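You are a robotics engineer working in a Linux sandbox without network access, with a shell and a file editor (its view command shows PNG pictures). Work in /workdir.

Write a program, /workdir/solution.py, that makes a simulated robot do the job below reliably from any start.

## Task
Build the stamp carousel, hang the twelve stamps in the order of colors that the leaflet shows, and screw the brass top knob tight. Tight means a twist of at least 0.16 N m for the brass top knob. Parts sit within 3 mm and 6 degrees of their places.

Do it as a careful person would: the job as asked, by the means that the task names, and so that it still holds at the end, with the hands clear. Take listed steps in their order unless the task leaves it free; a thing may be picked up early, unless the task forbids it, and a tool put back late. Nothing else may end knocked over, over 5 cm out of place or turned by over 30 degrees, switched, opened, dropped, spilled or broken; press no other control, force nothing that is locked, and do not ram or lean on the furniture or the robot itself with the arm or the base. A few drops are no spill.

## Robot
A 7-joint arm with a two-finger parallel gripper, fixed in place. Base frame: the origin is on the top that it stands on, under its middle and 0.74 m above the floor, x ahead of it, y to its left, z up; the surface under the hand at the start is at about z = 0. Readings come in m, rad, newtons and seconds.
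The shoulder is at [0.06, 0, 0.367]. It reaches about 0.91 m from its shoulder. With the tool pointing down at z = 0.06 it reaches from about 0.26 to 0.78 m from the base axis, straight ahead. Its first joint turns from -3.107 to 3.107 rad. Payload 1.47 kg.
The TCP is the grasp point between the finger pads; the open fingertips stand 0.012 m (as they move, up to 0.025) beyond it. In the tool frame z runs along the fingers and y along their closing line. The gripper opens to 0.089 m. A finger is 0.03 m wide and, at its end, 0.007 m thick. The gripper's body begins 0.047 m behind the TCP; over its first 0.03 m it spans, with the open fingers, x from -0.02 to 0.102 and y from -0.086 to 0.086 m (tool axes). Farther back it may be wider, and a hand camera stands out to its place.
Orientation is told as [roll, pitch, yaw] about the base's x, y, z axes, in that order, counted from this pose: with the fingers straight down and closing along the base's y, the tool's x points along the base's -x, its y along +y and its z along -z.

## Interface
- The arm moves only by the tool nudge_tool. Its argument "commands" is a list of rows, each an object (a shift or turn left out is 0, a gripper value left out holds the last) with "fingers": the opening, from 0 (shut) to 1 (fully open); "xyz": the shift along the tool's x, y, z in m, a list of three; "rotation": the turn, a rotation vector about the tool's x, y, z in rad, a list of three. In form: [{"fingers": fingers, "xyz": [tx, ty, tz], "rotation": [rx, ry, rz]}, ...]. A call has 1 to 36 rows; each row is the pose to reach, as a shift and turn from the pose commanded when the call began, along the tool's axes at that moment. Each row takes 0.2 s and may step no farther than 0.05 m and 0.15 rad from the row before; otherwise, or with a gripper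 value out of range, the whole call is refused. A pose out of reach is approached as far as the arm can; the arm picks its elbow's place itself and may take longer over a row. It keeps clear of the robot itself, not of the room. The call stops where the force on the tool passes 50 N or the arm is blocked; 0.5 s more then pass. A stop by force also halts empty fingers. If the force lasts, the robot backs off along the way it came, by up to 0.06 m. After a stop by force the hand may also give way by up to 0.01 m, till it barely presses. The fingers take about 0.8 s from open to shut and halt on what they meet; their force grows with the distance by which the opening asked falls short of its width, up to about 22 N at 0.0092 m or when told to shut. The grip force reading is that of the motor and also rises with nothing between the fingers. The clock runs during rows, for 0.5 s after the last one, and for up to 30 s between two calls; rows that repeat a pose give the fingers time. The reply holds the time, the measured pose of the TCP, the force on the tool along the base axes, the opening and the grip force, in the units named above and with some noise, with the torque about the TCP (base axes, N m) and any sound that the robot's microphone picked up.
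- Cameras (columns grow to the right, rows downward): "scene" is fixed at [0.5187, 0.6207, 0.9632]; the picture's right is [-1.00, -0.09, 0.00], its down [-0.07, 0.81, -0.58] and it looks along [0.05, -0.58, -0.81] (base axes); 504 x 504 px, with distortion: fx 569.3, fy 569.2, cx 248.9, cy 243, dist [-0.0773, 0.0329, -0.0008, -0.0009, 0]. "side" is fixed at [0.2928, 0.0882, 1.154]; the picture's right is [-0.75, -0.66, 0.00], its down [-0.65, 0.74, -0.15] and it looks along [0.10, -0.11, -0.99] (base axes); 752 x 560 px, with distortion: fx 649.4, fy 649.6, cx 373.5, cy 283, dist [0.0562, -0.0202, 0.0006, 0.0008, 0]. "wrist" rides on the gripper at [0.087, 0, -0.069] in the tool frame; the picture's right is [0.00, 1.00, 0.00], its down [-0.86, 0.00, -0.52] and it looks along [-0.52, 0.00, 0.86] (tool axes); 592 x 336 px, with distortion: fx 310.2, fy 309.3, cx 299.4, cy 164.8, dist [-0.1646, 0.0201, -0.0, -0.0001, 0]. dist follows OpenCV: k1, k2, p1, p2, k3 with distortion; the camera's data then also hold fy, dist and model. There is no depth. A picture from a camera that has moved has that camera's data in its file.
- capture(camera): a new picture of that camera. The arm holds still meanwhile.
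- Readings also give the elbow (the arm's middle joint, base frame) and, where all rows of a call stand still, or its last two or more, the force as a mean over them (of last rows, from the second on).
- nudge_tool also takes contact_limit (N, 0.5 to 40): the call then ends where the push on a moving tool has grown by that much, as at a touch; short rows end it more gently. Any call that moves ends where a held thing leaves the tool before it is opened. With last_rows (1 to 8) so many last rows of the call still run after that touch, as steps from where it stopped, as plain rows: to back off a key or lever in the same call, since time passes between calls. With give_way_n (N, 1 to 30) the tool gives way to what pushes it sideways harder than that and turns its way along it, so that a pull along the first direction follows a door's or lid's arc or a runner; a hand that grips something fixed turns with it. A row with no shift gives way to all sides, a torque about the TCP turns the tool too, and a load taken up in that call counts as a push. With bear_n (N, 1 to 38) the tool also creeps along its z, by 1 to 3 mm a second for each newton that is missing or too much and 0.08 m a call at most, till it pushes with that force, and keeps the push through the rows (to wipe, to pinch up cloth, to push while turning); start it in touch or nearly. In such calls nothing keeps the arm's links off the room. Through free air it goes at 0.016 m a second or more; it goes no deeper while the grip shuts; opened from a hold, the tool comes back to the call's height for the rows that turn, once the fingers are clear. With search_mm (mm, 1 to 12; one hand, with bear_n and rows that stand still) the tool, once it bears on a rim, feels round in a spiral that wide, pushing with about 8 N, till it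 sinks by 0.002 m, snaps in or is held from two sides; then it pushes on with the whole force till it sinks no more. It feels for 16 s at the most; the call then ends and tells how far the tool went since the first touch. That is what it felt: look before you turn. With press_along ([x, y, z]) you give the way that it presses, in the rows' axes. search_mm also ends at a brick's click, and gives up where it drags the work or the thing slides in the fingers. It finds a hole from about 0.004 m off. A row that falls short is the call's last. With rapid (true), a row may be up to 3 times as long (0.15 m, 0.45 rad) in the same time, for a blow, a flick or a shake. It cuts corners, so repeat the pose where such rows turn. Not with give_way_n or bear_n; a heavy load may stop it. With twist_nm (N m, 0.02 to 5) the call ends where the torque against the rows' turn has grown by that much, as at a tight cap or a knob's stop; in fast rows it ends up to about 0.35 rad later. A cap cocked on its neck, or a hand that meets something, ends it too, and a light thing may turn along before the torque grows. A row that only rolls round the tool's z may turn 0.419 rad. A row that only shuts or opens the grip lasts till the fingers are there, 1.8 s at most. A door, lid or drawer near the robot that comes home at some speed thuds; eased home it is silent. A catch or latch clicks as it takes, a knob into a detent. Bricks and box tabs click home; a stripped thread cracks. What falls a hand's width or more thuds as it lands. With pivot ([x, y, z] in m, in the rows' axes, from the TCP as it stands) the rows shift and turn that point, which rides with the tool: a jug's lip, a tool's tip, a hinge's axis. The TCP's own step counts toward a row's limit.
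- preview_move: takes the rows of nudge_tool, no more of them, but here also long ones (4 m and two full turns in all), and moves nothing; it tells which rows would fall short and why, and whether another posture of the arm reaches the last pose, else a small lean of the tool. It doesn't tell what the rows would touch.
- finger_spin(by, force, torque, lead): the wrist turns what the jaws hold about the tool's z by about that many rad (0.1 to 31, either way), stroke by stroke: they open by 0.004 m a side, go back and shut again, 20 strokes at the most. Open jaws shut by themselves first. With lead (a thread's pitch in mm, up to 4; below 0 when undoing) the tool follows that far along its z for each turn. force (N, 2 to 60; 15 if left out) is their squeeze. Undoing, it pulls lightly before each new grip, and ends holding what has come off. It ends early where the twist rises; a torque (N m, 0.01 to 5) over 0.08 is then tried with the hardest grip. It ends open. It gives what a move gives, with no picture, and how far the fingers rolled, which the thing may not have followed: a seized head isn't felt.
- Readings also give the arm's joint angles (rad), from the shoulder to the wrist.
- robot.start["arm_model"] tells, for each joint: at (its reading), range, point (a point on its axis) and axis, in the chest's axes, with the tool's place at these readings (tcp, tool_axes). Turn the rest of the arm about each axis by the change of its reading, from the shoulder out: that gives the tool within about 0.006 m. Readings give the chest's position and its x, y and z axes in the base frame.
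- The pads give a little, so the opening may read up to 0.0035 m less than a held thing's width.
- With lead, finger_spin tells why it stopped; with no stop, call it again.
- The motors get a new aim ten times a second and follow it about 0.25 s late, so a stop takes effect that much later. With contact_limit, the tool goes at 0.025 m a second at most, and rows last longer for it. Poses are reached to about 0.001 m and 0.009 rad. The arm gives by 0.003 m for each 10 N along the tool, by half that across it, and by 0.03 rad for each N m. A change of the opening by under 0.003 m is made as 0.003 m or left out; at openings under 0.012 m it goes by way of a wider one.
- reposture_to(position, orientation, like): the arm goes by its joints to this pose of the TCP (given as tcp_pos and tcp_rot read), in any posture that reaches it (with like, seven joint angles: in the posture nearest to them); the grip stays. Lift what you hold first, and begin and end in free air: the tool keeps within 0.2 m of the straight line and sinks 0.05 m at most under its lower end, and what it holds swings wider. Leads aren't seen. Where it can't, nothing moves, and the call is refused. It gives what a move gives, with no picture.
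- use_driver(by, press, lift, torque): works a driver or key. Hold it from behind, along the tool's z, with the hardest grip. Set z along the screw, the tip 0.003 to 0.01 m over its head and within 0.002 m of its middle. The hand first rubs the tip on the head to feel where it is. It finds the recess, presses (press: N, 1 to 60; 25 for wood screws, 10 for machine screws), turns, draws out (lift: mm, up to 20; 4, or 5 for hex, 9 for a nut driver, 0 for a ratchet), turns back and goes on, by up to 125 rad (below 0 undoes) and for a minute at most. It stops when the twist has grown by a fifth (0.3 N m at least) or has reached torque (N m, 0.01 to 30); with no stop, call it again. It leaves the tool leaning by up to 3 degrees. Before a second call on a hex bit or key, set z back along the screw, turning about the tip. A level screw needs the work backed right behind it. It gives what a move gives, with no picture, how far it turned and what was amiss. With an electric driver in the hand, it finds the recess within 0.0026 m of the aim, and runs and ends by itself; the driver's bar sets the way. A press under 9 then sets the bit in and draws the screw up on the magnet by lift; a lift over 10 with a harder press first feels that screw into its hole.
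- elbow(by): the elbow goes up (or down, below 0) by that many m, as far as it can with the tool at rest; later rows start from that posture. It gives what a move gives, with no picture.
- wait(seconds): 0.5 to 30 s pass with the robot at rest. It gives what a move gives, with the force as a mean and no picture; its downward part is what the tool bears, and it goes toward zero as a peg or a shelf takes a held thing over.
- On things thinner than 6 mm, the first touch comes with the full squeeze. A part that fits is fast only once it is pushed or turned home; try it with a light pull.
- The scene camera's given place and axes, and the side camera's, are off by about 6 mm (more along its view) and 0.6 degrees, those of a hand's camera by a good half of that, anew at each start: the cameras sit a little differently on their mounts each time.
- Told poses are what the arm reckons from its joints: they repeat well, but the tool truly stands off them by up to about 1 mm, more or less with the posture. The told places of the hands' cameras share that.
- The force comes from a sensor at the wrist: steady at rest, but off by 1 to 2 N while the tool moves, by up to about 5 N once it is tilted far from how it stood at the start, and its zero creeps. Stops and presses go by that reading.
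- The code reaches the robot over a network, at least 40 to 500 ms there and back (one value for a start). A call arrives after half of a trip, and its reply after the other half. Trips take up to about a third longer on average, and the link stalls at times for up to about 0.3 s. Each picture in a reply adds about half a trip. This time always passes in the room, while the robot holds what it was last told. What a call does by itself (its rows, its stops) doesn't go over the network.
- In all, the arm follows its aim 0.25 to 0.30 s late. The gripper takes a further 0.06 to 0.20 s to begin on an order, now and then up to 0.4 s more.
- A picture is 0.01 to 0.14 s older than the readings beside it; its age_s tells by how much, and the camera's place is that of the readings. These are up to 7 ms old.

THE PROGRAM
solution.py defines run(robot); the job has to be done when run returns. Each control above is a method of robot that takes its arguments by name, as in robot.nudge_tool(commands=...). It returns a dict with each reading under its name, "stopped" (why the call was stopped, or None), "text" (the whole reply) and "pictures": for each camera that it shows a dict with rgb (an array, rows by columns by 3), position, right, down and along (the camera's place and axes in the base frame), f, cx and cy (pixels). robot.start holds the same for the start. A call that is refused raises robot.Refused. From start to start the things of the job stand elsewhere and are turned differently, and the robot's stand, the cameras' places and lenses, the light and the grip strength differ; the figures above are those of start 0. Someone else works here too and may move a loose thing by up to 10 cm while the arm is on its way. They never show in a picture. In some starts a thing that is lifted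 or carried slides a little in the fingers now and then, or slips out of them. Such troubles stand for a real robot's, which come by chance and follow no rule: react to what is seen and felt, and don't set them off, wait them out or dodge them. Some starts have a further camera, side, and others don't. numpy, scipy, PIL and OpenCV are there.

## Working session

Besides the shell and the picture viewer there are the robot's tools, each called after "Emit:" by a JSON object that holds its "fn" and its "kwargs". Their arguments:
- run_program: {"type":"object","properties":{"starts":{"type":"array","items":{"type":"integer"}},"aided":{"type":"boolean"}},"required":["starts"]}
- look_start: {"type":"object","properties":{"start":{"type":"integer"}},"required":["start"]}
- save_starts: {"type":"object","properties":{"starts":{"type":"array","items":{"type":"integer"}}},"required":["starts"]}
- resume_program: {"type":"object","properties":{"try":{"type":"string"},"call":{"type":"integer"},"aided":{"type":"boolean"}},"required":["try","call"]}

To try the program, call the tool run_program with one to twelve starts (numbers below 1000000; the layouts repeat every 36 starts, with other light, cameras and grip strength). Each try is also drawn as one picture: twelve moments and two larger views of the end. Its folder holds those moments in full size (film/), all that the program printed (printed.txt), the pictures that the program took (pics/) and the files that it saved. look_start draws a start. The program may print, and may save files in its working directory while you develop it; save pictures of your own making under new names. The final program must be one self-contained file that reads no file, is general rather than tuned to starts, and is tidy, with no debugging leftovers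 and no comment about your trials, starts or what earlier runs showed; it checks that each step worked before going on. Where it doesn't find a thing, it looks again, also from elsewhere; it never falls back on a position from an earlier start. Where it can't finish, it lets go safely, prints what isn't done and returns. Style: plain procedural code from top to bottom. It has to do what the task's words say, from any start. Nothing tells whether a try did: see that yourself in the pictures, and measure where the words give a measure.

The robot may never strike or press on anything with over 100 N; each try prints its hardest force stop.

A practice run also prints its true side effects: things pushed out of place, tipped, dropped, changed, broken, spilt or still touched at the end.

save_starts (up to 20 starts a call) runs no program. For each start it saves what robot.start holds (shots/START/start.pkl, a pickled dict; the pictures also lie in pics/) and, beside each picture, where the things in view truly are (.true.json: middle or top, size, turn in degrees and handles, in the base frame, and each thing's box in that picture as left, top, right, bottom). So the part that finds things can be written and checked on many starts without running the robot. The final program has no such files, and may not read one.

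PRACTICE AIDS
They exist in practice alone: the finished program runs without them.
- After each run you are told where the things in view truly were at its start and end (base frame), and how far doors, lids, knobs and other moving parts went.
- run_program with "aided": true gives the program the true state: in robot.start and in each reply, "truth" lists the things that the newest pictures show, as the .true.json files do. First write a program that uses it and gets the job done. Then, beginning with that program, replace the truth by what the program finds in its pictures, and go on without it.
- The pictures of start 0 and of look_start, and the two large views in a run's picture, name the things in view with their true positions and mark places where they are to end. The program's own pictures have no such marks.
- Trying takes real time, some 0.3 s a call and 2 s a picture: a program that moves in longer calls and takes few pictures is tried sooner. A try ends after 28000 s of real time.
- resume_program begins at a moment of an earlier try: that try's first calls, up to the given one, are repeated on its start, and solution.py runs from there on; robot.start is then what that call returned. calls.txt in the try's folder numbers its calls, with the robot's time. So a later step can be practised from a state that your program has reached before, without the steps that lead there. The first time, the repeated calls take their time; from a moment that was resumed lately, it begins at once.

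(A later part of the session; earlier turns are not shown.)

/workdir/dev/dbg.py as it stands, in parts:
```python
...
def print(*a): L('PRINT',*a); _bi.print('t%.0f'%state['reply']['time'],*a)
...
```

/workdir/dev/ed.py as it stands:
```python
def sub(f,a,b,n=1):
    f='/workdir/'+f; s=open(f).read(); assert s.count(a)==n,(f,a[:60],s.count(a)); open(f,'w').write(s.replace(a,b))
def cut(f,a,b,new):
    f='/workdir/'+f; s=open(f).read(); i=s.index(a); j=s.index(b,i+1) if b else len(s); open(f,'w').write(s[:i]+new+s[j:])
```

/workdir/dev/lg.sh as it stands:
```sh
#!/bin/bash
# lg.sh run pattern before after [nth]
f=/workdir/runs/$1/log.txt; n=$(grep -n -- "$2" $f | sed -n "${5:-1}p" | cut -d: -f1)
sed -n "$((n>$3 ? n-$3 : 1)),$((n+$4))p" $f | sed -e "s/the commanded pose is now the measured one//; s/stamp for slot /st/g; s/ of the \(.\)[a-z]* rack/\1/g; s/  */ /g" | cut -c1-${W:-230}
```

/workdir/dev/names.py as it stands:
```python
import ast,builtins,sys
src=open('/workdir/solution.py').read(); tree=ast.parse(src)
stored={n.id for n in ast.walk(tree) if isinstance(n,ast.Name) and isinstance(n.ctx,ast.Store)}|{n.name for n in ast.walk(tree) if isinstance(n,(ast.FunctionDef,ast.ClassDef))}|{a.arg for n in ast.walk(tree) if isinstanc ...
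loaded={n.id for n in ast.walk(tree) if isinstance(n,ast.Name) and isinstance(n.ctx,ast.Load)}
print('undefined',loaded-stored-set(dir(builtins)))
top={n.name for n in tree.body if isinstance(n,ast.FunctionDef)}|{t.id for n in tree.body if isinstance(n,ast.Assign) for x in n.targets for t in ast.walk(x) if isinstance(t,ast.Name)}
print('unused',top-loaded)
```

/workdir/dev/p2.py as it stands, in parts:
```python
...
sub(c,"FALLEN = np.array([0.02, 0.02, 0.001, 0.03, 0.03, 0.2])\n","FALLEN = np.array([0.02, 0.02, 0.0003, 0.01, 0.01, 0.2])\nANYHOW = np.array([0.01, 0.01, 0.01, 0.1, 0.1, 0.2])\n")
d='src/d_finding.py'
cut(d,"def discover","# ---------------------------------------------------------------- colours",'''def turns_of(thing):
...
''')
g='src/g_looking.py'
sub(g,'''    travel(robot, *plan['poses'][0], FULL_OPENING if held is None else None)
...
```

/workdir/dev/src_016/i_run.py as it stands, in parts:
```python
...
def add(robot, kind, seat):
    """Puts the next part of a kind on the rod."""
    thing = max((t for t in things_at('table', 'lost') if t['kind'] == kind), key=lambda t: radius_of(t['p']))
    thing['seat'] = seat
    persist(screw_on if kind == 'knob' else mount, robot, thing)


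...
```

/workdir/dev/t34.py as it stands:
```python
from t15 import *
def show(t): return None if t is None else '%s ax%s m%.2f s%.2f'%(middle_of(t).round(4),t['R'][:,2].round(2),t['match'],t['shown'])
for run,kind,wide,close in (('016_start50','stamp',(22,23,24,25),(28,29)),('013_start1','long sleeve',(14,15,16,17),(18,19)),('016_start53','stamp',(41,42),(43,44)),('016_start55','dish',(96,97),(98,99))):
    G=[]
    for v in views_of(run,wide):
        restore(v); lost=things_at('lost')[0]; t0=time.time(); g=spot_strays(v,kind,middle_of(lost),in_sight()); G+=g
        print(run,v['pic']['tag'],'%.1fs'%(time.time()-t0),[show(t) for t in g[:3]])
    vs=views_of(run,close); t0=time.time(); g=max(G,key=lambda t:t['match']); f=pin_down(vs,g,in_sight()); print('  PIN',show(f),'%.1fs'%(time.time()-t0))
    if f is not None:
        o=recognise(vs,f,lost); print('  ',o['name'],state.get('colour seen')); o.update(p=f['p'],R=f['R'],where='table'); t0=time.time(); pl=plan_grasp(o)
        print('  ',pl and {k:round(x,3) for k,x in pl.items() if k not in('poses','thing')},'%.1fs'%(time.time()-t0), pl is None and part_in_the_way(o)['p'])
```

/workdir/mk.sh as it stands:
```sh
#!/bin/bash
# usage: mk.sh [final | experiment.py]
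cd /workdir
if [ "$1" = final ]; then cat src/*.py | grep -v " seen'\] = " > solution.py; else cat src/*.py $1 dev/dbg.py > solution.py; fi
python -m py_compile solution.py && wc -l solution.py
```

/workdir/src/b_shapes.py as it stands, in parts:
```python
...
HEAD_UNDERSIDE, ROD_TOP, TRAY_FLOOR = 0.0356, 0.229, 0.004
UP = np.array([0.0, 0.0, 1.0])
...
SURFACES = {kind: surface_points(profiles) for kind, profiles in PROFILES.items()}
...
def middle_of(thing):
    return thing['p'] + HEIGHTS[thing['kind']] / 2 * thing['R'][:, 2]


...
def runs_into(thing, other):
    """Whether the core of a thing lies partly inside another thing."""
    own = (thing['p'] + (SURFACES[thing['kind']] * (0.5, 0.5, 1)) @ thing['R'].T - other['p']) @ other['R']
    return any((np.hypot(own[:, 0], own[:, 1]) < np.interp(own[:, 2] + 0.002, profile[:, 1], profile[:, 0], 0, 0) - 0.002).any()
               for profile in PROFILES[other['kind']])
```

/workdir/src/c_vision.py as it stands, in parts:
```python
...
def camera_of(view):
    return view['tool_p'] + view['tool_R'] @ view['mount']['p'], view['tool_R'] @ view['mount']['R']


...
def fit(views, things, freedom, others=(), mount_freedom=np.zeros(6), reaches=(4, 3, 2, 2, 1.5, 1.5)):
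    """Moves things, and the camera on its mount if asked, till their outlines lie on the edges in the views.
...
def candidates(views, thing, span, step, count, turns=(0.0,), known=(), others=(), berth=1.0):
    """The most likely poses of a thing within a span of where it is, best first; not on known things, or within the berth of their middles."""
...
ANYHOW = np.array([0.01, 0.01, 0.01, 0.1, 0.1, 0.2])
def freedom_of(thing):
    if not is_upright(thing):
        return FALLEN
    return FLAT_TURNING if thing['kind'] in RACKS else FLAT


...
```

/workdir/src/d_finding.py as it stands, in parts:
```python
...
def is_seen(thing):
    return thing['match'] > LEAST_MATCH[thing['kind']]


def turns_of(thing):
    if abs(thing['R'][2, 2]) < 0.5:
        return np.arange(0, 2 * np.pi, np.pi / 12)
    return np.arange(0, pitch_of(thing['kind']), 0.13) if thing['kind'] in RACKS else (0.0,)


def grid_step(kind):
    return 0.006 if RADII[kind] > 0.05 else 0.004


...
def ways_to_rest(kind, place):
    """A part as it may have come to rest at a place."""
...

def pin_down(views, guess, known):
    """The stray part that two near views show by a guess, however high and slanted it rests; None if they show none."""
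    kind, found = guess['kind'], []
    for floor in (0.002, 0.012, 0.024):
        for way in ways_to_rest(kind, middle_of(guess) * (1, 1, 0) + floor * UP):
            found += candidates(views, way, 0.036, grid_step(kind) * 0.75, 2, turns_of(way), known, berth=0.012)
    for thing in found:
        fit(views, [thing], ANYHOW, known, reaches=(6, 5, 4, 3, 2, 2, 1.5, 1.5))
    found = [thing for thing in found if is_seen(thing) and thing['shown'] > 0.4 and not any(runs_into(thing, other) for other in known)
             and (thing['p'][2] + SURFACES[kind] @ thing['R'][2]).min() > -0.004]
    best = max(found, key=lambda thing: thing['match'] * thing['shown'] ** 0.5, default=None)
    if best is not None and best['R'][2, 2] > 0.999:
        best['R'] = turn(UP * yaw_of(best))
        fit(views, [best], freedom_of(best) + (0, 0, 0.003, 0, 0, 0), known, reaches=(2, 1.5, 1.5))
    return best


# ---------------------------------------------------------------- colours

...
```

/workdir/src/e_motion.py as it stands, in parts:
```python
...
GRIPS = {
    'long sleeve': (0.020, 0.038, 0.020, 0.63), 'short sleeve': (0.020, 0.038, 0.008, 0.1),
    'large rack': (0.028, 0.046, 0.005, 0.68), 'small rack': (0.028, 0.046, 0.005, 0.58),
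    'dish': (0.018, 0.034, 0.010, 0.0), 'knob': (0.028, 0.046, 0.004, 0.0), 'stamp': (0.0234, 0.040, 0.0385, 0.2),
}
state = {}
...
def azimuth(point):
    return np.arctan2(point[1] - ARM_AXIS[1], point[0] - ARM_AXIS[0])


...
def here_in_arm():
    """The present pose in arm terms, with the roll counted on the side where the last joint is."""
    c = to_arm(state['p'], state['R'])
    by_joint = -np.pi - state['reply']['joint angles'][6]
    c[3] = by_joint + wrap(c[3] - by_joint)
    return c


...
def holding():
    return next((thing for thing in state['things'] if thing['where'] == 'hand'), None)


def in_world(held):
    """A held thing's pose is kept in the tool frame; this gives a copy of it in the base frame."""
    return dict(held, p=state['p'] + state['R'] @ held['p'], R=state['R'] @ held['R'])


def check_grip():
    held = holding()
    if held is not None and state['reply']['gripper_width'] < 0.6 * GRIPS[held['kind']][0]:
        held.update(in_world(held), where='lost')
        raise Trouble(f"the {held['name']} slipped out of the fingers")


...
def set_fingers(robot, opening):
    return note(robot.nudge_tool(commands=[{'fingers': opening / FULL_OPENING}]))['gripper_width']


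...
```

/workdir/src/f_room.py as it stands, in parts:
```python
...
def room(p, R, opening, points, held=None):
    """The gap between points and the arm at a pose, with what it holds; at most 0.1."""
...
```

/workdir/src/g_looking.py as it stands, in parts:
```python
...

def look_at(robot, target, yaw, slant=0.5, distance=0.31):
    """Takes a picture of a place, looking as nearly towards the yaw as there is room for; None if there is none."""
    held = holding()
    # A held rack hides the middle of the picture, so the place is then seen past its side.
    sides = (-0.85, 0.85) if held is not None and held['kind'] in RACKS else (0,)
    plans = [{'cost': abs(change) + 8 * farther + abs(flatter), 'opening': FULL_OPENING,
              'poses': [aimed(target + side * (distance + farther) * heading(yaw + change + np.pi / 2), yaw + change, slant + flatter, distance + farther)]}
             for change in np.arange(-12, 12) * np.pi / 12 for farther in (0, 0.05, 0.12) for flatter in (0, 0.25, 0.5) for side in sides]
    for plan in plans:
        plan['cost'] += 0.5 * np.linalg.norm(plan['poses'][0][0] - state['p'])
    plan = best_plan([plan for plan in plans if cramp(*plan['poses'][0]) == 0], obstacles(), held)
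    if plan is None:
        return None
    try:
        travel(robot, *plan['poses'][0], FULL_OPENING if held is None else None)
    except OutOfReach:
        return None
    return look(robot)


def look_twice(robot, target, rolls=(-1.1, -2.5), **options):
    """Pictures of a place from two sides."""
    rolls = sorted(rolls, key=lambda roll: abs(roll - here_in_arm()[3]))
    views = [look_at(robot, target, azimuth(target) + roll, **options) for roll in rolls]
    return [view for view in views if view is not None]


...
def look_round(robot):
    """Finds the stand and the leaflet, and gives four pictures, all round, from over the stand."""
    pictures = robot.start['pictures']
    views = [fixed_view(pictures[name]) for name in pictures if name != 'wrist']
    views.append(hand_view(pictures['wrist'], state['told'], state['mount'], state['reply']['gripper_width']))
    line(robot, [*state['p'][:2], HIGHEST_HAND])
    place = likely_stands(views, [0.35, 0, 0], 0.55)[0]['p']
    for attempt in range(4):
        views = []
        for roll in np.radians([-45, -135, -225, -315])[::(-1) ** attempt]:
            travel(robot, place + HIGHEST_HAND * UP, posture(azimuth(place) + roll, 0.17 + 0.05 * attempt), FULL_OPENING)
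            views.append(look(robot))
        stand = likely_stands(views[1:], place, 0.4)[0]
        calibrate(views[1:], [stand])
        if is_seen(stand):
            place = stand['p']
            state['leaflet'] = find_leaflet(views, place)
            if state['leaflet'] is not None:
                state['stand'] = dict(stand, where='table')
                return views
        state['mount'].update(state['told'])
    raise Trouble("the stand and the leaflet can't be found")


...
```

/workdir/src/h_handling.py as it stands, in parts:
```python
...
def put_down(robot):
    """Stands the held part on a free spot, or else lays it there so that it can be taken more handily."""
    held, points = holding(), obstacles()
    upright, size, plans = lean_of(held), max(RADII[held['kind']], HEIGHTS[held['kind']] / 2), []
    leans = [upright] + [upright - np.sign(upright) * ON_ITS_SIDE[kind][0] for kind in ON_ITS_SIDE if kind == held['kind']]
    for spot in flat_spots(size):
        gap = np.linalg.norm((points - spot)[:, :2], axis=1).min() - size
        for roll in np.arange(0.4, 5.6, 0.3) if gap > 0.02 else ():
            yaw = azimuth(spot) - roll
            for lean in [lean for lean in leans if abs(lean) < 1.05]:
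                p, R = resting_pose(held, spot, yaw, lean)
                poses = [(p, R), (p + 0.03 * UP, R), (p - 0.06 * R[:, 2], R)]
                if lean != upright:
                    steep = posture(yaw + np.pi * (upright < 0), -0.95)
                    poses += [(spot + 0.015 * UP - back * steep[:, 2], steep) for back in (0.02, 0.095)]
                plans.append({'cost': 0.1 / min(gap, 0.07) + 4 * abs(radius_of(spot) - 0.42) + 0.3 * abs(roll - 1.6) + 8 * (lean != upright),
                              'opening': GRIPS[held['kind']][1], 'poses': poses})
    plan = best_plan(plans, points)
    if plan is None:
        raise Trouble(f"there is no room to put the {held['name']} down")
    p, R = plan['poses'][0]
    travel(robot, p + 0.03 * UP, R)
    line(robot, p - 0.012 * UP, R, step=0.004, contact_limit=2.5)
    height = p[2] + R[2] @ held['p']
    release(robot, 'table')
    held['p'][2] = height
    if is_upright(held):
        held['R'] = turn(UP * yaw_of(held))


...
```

```bash
cd /workdir && cat dev/v.py dev/show.py; W=220 dev/lg.sh 016_start55 "hunt dish" 6 30; python dev/show.py 016_start55 96-99 2
```

```text
import sys,pickle,glob; sys.path.insert(0,'/workdir')
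import tools as TL
for f in sorted(glob.glob('/workdir/src/*.py')): exec(compile(open(f).read(),f,'exec'))
np.set_printoptions(precision=4,suppress=True,linewidth=200)
R0=np.diag([-1.,1,-1])
def loadv(f):
    p=pickle.load(open(f,'rb'))
    if p['rgb'].ndim<3: p['rgb']=cv2.imdecode(p['rgb'],1)
    return p
def mount_of(s):
    d=TL.load(s); o,A=told_camera(d['pictures']['wrist']); R=Rotation.from_euler('xyz',d['tcp_rot']).as_matrix()@R0
    return dict(p=R.T@(o-d['tcp_pos']),R=R.T@A,slack=10)
def view_of(pic,told,mount,w=None):
    if isinstance(pic,str): pic=loadv(pic)
    v=hand_view(pic,told,mount,pic.get('w',0.0888) if w is None else w); v['pic']=pic; return v
def views_of(run,ids,mount=None):
    d='/workdir/runs/'+run; out=[]
    for i in ids:
        p=loadv(f'{d}/v{i:03d}.pkl'); out.append(view_of(p,p['told'],mount or p['mount']))
    return out
def overlay(view,things,k=3,others=(),box=None,gain=1.0):
    im=cv2.resize(np.clip(view['rgb']*gain,0,255).astype(np.uint8),None,fx=k,fy=k,interpolation=cv2.INTER_CUBIC)
    e=cv2.morphologyEx(cv2.resize(view['free'].astype(np.uint8),None,fx=k,fy=k,interpolation=cv2.INTER_NEAREST),cv2.MORPH_GRADIENT,np.ones((2,2),np.uint8))>0
    im[e]=(0,255,255)
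    allp=[]
    for t in things:
        pts,n=outline(view,t,others); px=project(view,pts); ok=is_free(view,px); px=px[ok]; allp.append(px)
        for u in px: cv2.circle(im,tuple(np.round((u+.5)*k-.5).astype(int)),0 if k<3 else 1,(0,255,0),-1)
    if box=='auto':
        a=np.vstack(allp); 
        if len(a)==0: return im[:10,:10]
        lo=np.maximum(a.min(0)-12,0); hi=a.max(0)+12; box=(*lo.astype(int),*hi.astype(int))
    if box is not None: im=im[box[1]*k:box[3]*k,box[0]*k:box[2]*k]
    return im
XY=np.array([.02,.02,0,0,0,0]); XYA=np.array([.02,.02,0,0,0,.2]); MF=np.array([.003,.003,.004,.006,.006,.006])
KIND={'carousel stand':'stand','large stamp rack':'large rack','small stamp rack':'small rack'}
def truth_of(views):
    out=[]
    for v in views:
        for t in v['pic'].get('truth') or []:
            if not any(o['name']==t['name'] and np.allclose(o['centre'],t['centre'],atol=3e-3) for o in out): out.append(t)
    return out
def nearest_true(T,p):
    d=[np.linalg.norm((np.array(t['centre'])-p)[:2]) for t in T]; k=int(np.argmin(d)); return T[k]['name'],d[k]
SET=[0,1,2,4,5,8,11,12,13,18,20,34]
def survey_set(s,run='011'):
    p=pickle.load(open(f'runs/{run}_start{s}/v001.pkl','rb')); m=dict(p['mount'])
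    vs=[view_of(f'runs/{run}_start{s}/v{i:03d}.pkl',p['told'],m) for i in range(1,12)]
    return vs,truth_of(vs),m
def true_things(T):
    out=[]
    for t in T:
        k=KIND.get(t['name'],'stamp' if t['name'].endswith('stamp') else t['name']); c=t['centre']
        out.append(dict(make_thing(k,[c[0],c[1],0 if k=='stand' else .004]),name=t['name']))
    return out
import sys; sys.path.insert(0,'/workdir')
from tools import *
run=glob.glob('runs/%s'%sys.argv[1])[0]; ims=[]
ids=[]
for a in sys.argv[2].split(','):
    ids+= list(range(int(a.split('-')[0]),int(a.split('-')[1])+1)) if '-' in a else [int(a)]
k=float(sys.argv[4]) if len(sys.argv)>4 else 1
for i in ids:
    p=pickle.load(open(f'{run}/v{i:03d}.pkl','rb')); p['rgb']=p['rgb'] if p['rgb'].ndim==3 else cv2.imdecode(p['rgb'],1); im=cv2.resize(p['rgb'],None,fx=k,fy=k,interpolation=cv2.INTER_AREA if k<1 else cv2.INTER_CUBIC); cv2.putText(im,f"{i} {p['tag']}",(5,15),0,.5,(0,255,0)); ims.append(im)
save('a.png',grid(ims,int(sys.argv[3]) if len(sys.argv)>3 else 3))
> thread dish@[ 0.6424 -0.4533 0.004 ]
>> pick dish@[ 0.6424 -0.4533 0.004 ]
>>> plan_grasp dish@[ 0.6424 -0.4533 0.004 ]
<<< plan_grasp {'cost': 0.585, 'yaw': -3.211, 'lean': -0.15, 'opening': 0.034, 'room': 0.034}
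 [373] nudge9 t773 [0.6288, -0.4523, 0.1134] [0.0, 0.14, 3.07] F [-0.7, -0.9, -0.8] w 0.0339 q [-0.6, 1.1, -0.2, 1.0, 0.4, 1.0, -0.8]
 [374] picture v095 wrist 
>>> hunt dish@[ 0.6424 -0.4533 0.004 ]
 [375] nudge13 t776 [0.6764, -0.3309, 0.21] [0.0, -0.3, -1.85] F [-1.1, -0.6, -0.8] w 0.0887 q [-0.3, 0.9, -0.2, 1.0, -0.1, 1.1, -1.7]
 [376] picture v096 wrist 
 [377] nudge3 t778 [0.6543, -0.3828, 0.2348] [0.0, -0.06, -1.76] F [-1.1, -0.8, -1.1] w 0.0887 q [-0.5, 1.0, -0.1, 0.8, 0.0, 1.3, -2.0]
 [378] picture v097 wrist 
 [379] nudge3 t780 [0.6538, -0.3945, 0.1537] [-0.0, -0.31, -1.76] F [-1.0, -0.7, -1.0] w 0.0887 q [-0.4, 1.0, -0.2, 1.1, -0.1, 1.0, -1.8]
 [380] picture v098 wrist 
 [381] nudge1 t781 [0.6577, -0.3961, 0.1533] [0.0, -0.31, -1.85] F [-1.0, -0.6, -1.1] w 0.0887 q [-0.4, 1.1, -0.2, 1.0, -0.1, 1.0, -1.7]
 [382] picture v099 wrist 
>>> plan_grasp dish@[ 0.643 -0.4541 0.004 ]
<<< plan_grasp {'cost': 0.63, 'yaw': -3.362, 'lean': -0.15, 'opening': 0.034, 'room': 0.037}
 [383] nudge14 t785 [0.6306, -0.4522, 0.1153] [0.0, 0.15, 2.92] F [-0.8, -0.7, -0.7] w 0.0339 q [-0.5, 1.1, -0.3, 1.0, 0.4, 0.9, -0.6]
 [384] picture v100 wrist 
 [385] nudge17 t790 [0.6419, -0.4528, 0.0409] [-0.0, 0.15, 2.92] F [-0.9, -1.1, -0.6] w 0.0339 q [-0.6, 1.3, -0.3, 0.8, 0.4, 0.9, -0.6]
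 [386] nudge1 t791 [0.642, -0.4528, 0.0416] [-0.0, 0.15, 2.92] F [-0.4, -0.9, -0.2] w 0.018 q [-0.6, 1.3, -0.3, 0.8, 0.4, 0.9, -0.6]
>>> lift
 [387] nudge6 t793 [0.6412, -0.4527, 0.1059] [-0.01, 0.15, 2.92] F [-0.6, -0.6, -1.5] w 0.018 q [-0.5, 1.2, -0.3, 0.9, 0.4, 1.0, -0.6]
<<< lift part seen: 0.6219 [-0. 0.0005 -0. ]
 [388] nudge12 t796 [0.4889, -0.3137, 0.2413] [0.0, -0.56, -2.25] F [-0.6, -0.8, -1.6] w 0.018 q [0.0, 0.4, -0.5, 1.8, -0.4, 1.1, -1.1]
 [389] picture v101 wrist 
>> has_stayed
<< has_stayed stand seen: 0.6066 [ 0.001 -0.0002 0. ]
 [390] nudge9 t799 [0.4167, -0.4068, 0.2864] [0.0, 0.15, -2.25] F [-0.9, -0.6, -1.4] w 0.018 q [-0.5, 0.3, -0.5, 1.8, 0.3, 1.1, -2.0]
 [391] nudge1 t800 [0.417, -0.4066, 0.2768] [0.0, 0.15, -2.25] F [-0.8, -0.7, -1.3] w 0.018 q [-0.5, 0.3, -0.5, 1.8, 0.3, 1.1, -2.0]
>> lower_to_seat 0.1880
 [392] nudge13 t803 [0.4167, -0.4076, 0.2285] [0.0, 0.15, -2.25] F [-0.1, -3.7, -1.7] w 0.018 q [-0.5, 0.4, -0.4, 1.8, 0.4, 1.0, -2.0] stopped in row 13: touch
<< lower_to_seat True
< thread seat seen: 0.0029 [ 0. -0.0011 0.1909]
> release lost
 [393] nudge1 t804 [0.4166, -0.4061, 0.2286] [0.0, 0.15, -2.25] F [-0.8, -0.8, -1.0] w 0.0293 q [-0.5, 0.4, -0.4, 1.9, 0.4, 1.0, -2.0]
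 [394] nudge6 t806 [0.4111, -0.4127, 0.2884] [-0.0, 0.15, -2.25] F [-0.7, -0.5, -0.7] w 0.0293 q [-0.5, 0.3, -0.5, 1.8, 0.3, 1.1, -2.0]
```

View /workdir/view/a.png

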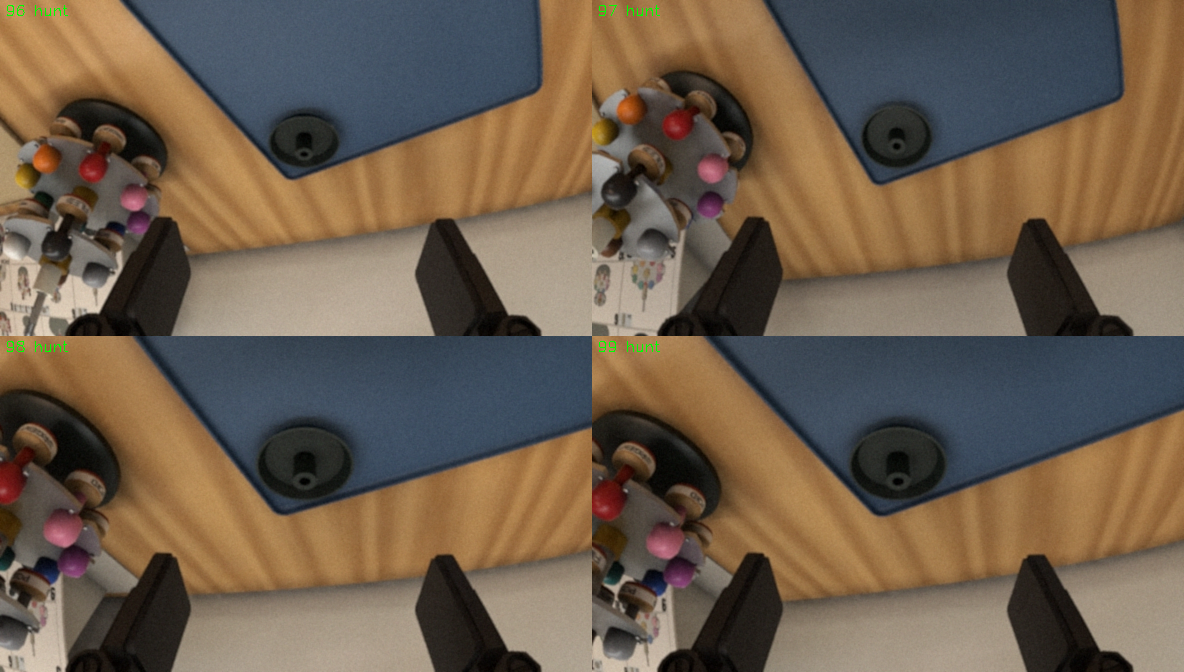

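```bash
cd /workdir/dev && cat ed.py && cat > p3.py <<'EOF'
from ed import *
sub('g_looking','''def look_at(robot, target, yaw, slant=0.5, distance=0.31):
    """Takes a picture of a place, looking as nearly towards the yaw as there is room for; None if there is none."""''',
'''def look_at(robot, target, yaw, slant=0.5, distance=0.31, earlier=()):
    """Takes a picture of a place, as nearly towards the yaw as there is room for and from elsewhere than earlier views.

    Gives None if there is no room."""''')
sub('g_looking','''        plan['cost'] += 0.5 * np.linalg.norm(plan['poses'][0][0] - state['p'])
''','''        p, R = plan['poses'][0]
        plan['cost'] += 0.5 * np.linalg.norm(p - state['p']) + sum(8 * max(0.4 - np.linalg.norm(R[:, 2] + R[:, 0] - view['tool_R'][:, 2] - view['tool_R'][:, 0]), 0) for view in earlier)
''')
EOF
sed -n 1,5p /workdir/src/g_looking.py
```

```text
def sub(f,a,b,n=1):
    f='/workdir/'+f; s=open(f).read(); assert s.count(a)==n,(f,a[:60],s.count(a)); open(f,'w').write(s.replace(a,b))
def cut(f,a,b,new):
    f='/workdir/'+f; s=open(f).read(); i=s.index(a); j=s.index(b,i+1) if b else len(s); open(f,'w').write(s[:i]+new+s[j:])


# ---------------------------------------------------------------- looking round

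def look_at(robot, target, yaw, slant=0.5, distance=0.31):
```

```bash
cd /workdir/dev && cat > p3.py <<'EOF'
from ed import *
G='src/g_looking.py'; D='src/d_finding.py'
sub(G,'''def look_at(robot, target, yaw, slant=0.5, distance=0.31):
    """Takes a picture of a place, looking as nearly towards the yaw as there is room for; None if there is none."""''',
'''def look_at(robot, target, yaw, slant=0.5, distance=0.31, earlier=()):
    """A picture of a place, as nearly towards the yaw as there is room for and apart from earlier views; None if there is no room."""''')
sub(G,'''        plan['cost'] += 0.5 * np.linalg.norm(plan['poses'][0][0] - state['p'])
''','''        p, R = plan['poses'][0]
        nearness = [max(0.11 - np.linalg.norm(p + R @ state['told']['p'] - camera_of(view)[0]), 0) for view in earlier]
        plan['cost'] += 0.5 * np.linalg.norm(p - state['p']) + 30 * sum(nearness)
''')
sub(G,'''    rolls = sorted(rolls, key=lambda roll: abs(roll - here_in_arm()[3]))
    views = [look_at(robot, target, azimuth(target) + roll, **options) for roll in rolls]
    return [view for view in views if view is not None]
''','''    views = []
    for roll in sorted(rolls, key=lambda roll: abs(roll - here_in_arm()[3])):
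        view = look_at(robot, target, azimuth(target) + roll, earlier=views, **options)
        views += [] if view is None else [view]
    return views
''')
cut(D,'def pin_down','# ---------------------------------------------------------------- colours','''def pin_down(views, guess, known):
    """The stray part that two near views show by a guess, however high and slanted it rests; None if they show none."""
    kind, level, askew = guess['kind'], [], []
    for floor in (0.0, TRAY_FLOOR, 0.012, 0.024):
        for way in ways_to_rest(kind, middle_of(guess) * (1, 1, 0) + floor * UP):
            found = candidates(views, way, 0.036, grid_step(kind) * 0.75, 2, turns_of(way), known, berth=0.012)
            level += [dict(thing, doubt=0.0) for thing in found if floor <= TRAY_FLOOR]
            askew += [dict(thing, doubt=0.05) for thing in found if floor > 0]
    for thing in level + askew:
        fit(views, [thing], ANYHOW if thing['doubt'] else freedom_of(thing), known, reaches=(6, 5, 4, 3, 2, 2, 1.5, 1.5))
    found = [thing for thing in level + askew if is_seen(thing) and thing['shown'] > 0.4
             and not any(runs_into(thing, other) for other in known) and (thing['p'][2] + SURFACES[kind] @ thing['R'][2]).min() > -0.004]
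    return max(found, key=lambda thing: thing['match'] * thing['shown'] ** 0.5 - thing['doubt'], default=None)


''')
EOF
python p3.py && python t34.py
```

```text
016_start50 hunt 1.3s ['[ 0.243  -0.1891  0.0164] ax[ 0.93 -0.34 -0.11] m0.80 s0.92', '[ 0.2847 -0.3491  0.0316] ax[-0.03  0.03  1.  ] m0.56 s0.56', '[ 0.2604 -0.176   0.0161] ax[ 0.27  0.95 -0.13] m0.48 s0.51']
016_start50 hunt 1.3s ['[ 0.2454 -0.1907  0.0169] ax[ 0.92 -0.38 -0.1 ] m0.64 s0.61']
016_start50 hunt 1.1s ['[ 0.244  -0.1892  0.0167] ax[ 0.94 -0.33 -0.09] m0.71 s0.74', '[ 0.2644 -0.2448  0.0168] ax[-0.97  0.23 -0.1 ] m0.47 s0.60']
016_start50 hunt 1.3s []
  PIN [ 0.2437 -0.1891  0.017 ] ax[ 0.94 -0.33 -0.1 ] m0.74 s0.86 1.6s
   stamp for slot 5 of the large rack (np.float64(0.10228547141042255), 'stamp for slot 5 of the large rack')
   None 0.2s [ 0.2327 -0.2092  0.004 ]
013_start1 is_on_its_seat 1.2s ['[ 0.519  -0.1396  0.0128] ax[-0.19  0.98 -0.02] m0.79 s1.00', '[ 0.2797 -0.373   0.0139] ax[-0.03 -1.    0.  ] m0.54 s0.83', '[ 0.2303 -0.316   0.0288] ax[0.   0.01 1.  ] m0.49 s0.69']
013_start1 hunt 1.1s ['[ 0.5189 -0.1393  0.0131] ax[-0.19  0.98 -0.02] m0.73 s0.99', '[ 0.2795 -0.3082  0.014 ] ax[-0.01 -1.    0.  ] m0.60 s0.53']
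013_start1 hunt 1.1s ['[ 0.5956 -0.3659  0.0288] ax[ 0.   -0.02  1.  ] m0.50 s0.80']
013_start1 hunt 1.1s ['[ 0.5167 -0.1289  0.0126] ax[ 0.19 -0.98 -0.02] m0.66 s1.00']
  PIN [ 0.5183 -0.1361  0.0097] ax[-0.19  0.98 -0.  ] m0.91 s1.00 1.1s
   long sleeve (np.float64(0.10228547141042255), 'stamp for slot 5 of the large rack')
   {'cost': np.float64(0.982), 'yaw': np.float64(1.763), 'lean': np.float64(-0.85), 'opening': 0.032, 'room': np.float64(0.02)} 0.1s False
016_start53 hunt 1.2s ['[0.328  0.0014 0.0314] ax[ 0.01 -0.    1.  ] m0.77 s1.00', '[ 0.4113 -0.3062  0.0314] ax[0.03 0.03 1.  ] m0.47 s0.99']
016_start53 hunt 1.2s ['[0.3287 0.0009 0.0312] ax[-0.01 -0.01  1.  ] m0.89 s1.00', '[ 0.5492 -0.1496  0.0167] ax[ 0.69  0.72 -0.1 ] m0.60 s0.51', '[ 0.4179 -0.3117  0.0316] ax[-0.02  0.01  1.  ] m0.46 s1.00']
  PIN [0.3282 0.0012 0.0316] ax[0. 0. 1.] m0.76 s1.00 1.6s
   stamp for slot 3 of the large rack (np.float64(0.03408219567688121), 'stamp for slot 3 of the large rack')
   {'cost': np.float64(0.118), 'yaw': np.float64(-1.196), 'lean': np.float64(0.2), 'opening': 0.04, 'room': np.float64(0.031)} 0.1s False
016_start55 hunt 0.5s ['[ 0.6425 -0.4543  0.0166] ax[ 0.01 -0.04  1.  ] m0.69 s1.00', '[ 0.4636 -0.4022  0.0174] ax[-0.05  0.01  1.  ] m0.35 s0.65', '[ 0.6304 -0.4378  0.0183] ax[-0.03  0.04  1.  ] m0.34 s1.00']
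016_start55 hunt 0.4s ['[ 0.6424 -0.4558  0.0146] ax[-0.02 -0.09  1.  ] m0.59 s1.00']
  PIN [ 0.6425 -0.4566  0.0139] ax[0. 0. 1.] m0.63 s1.00 1.0s
   dish (np.float64(0.03408219567688121), 'stamp for slot 3 of the large rack')
   {'cost': np.float64(0.63), 'yaw': np.float64(-3.365), 'lean': np.float64(-0.15), 'opening': 0.034, 'room': np.float64(0.033)} 0.0s False
```

```bash
cd /workdir && cat > dev/e20.py <<'EOF'

# ---- experiment: let parts go on purpose, to practise the recovery
import random as _random
_CAP=420
_MORE=['fetch','part_in_the_way']
_ODDS={'stamp':0.2}
_inj={'done':set(),'armed':None}
_lift0,_follow0=lift,follow
def lift(robot):
    h=holding(); rnd=_inj.setdefault('rng',_random.Random(int(state['stand']['p'][0]*1e3)+7))
    _inj['armed']=None
    if id(h) not in _inj['done']:
        _inj['done'].add(id(h))
        if rnd.random()<_ODDS.get(h['kind'],0.2): _inj['armed']=rnd.choice([rnd.randint(2,5),rnd.randint(2,5),rnd.randint(6,24)])
    _lift0(robot)
def follow(robot,poses,opening=None,**options):
    n=_inj['armed']
    if n is not None and holding() is not None and state.get('tag') not in ('seat_stamp','lower_to_seat','put_down'):
        if n<=len(poses):
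            _inj['armed']=None; h=holding()
            _follow0(robot,poses[:n],opening,**options)
            print('DROP',h['name'],np.round(in_world(h)['p'],3))
            set_fingers(robot,GRIPS[h['kind']][0]+0.012); set_fingers(robot,0); check_grip()
            return _follow0(robot,poses[n:],opening,**options)
        _inj['armed']-=len(poses)
    return _follow0(robot,poses,opening,**options)
EOF
./mk.sh final && python dev/names.py; ./mk.sh dev/e20.py
```

```text
1796 solution.py
undefined set()
unused {'run'}
1891 solution.py
```

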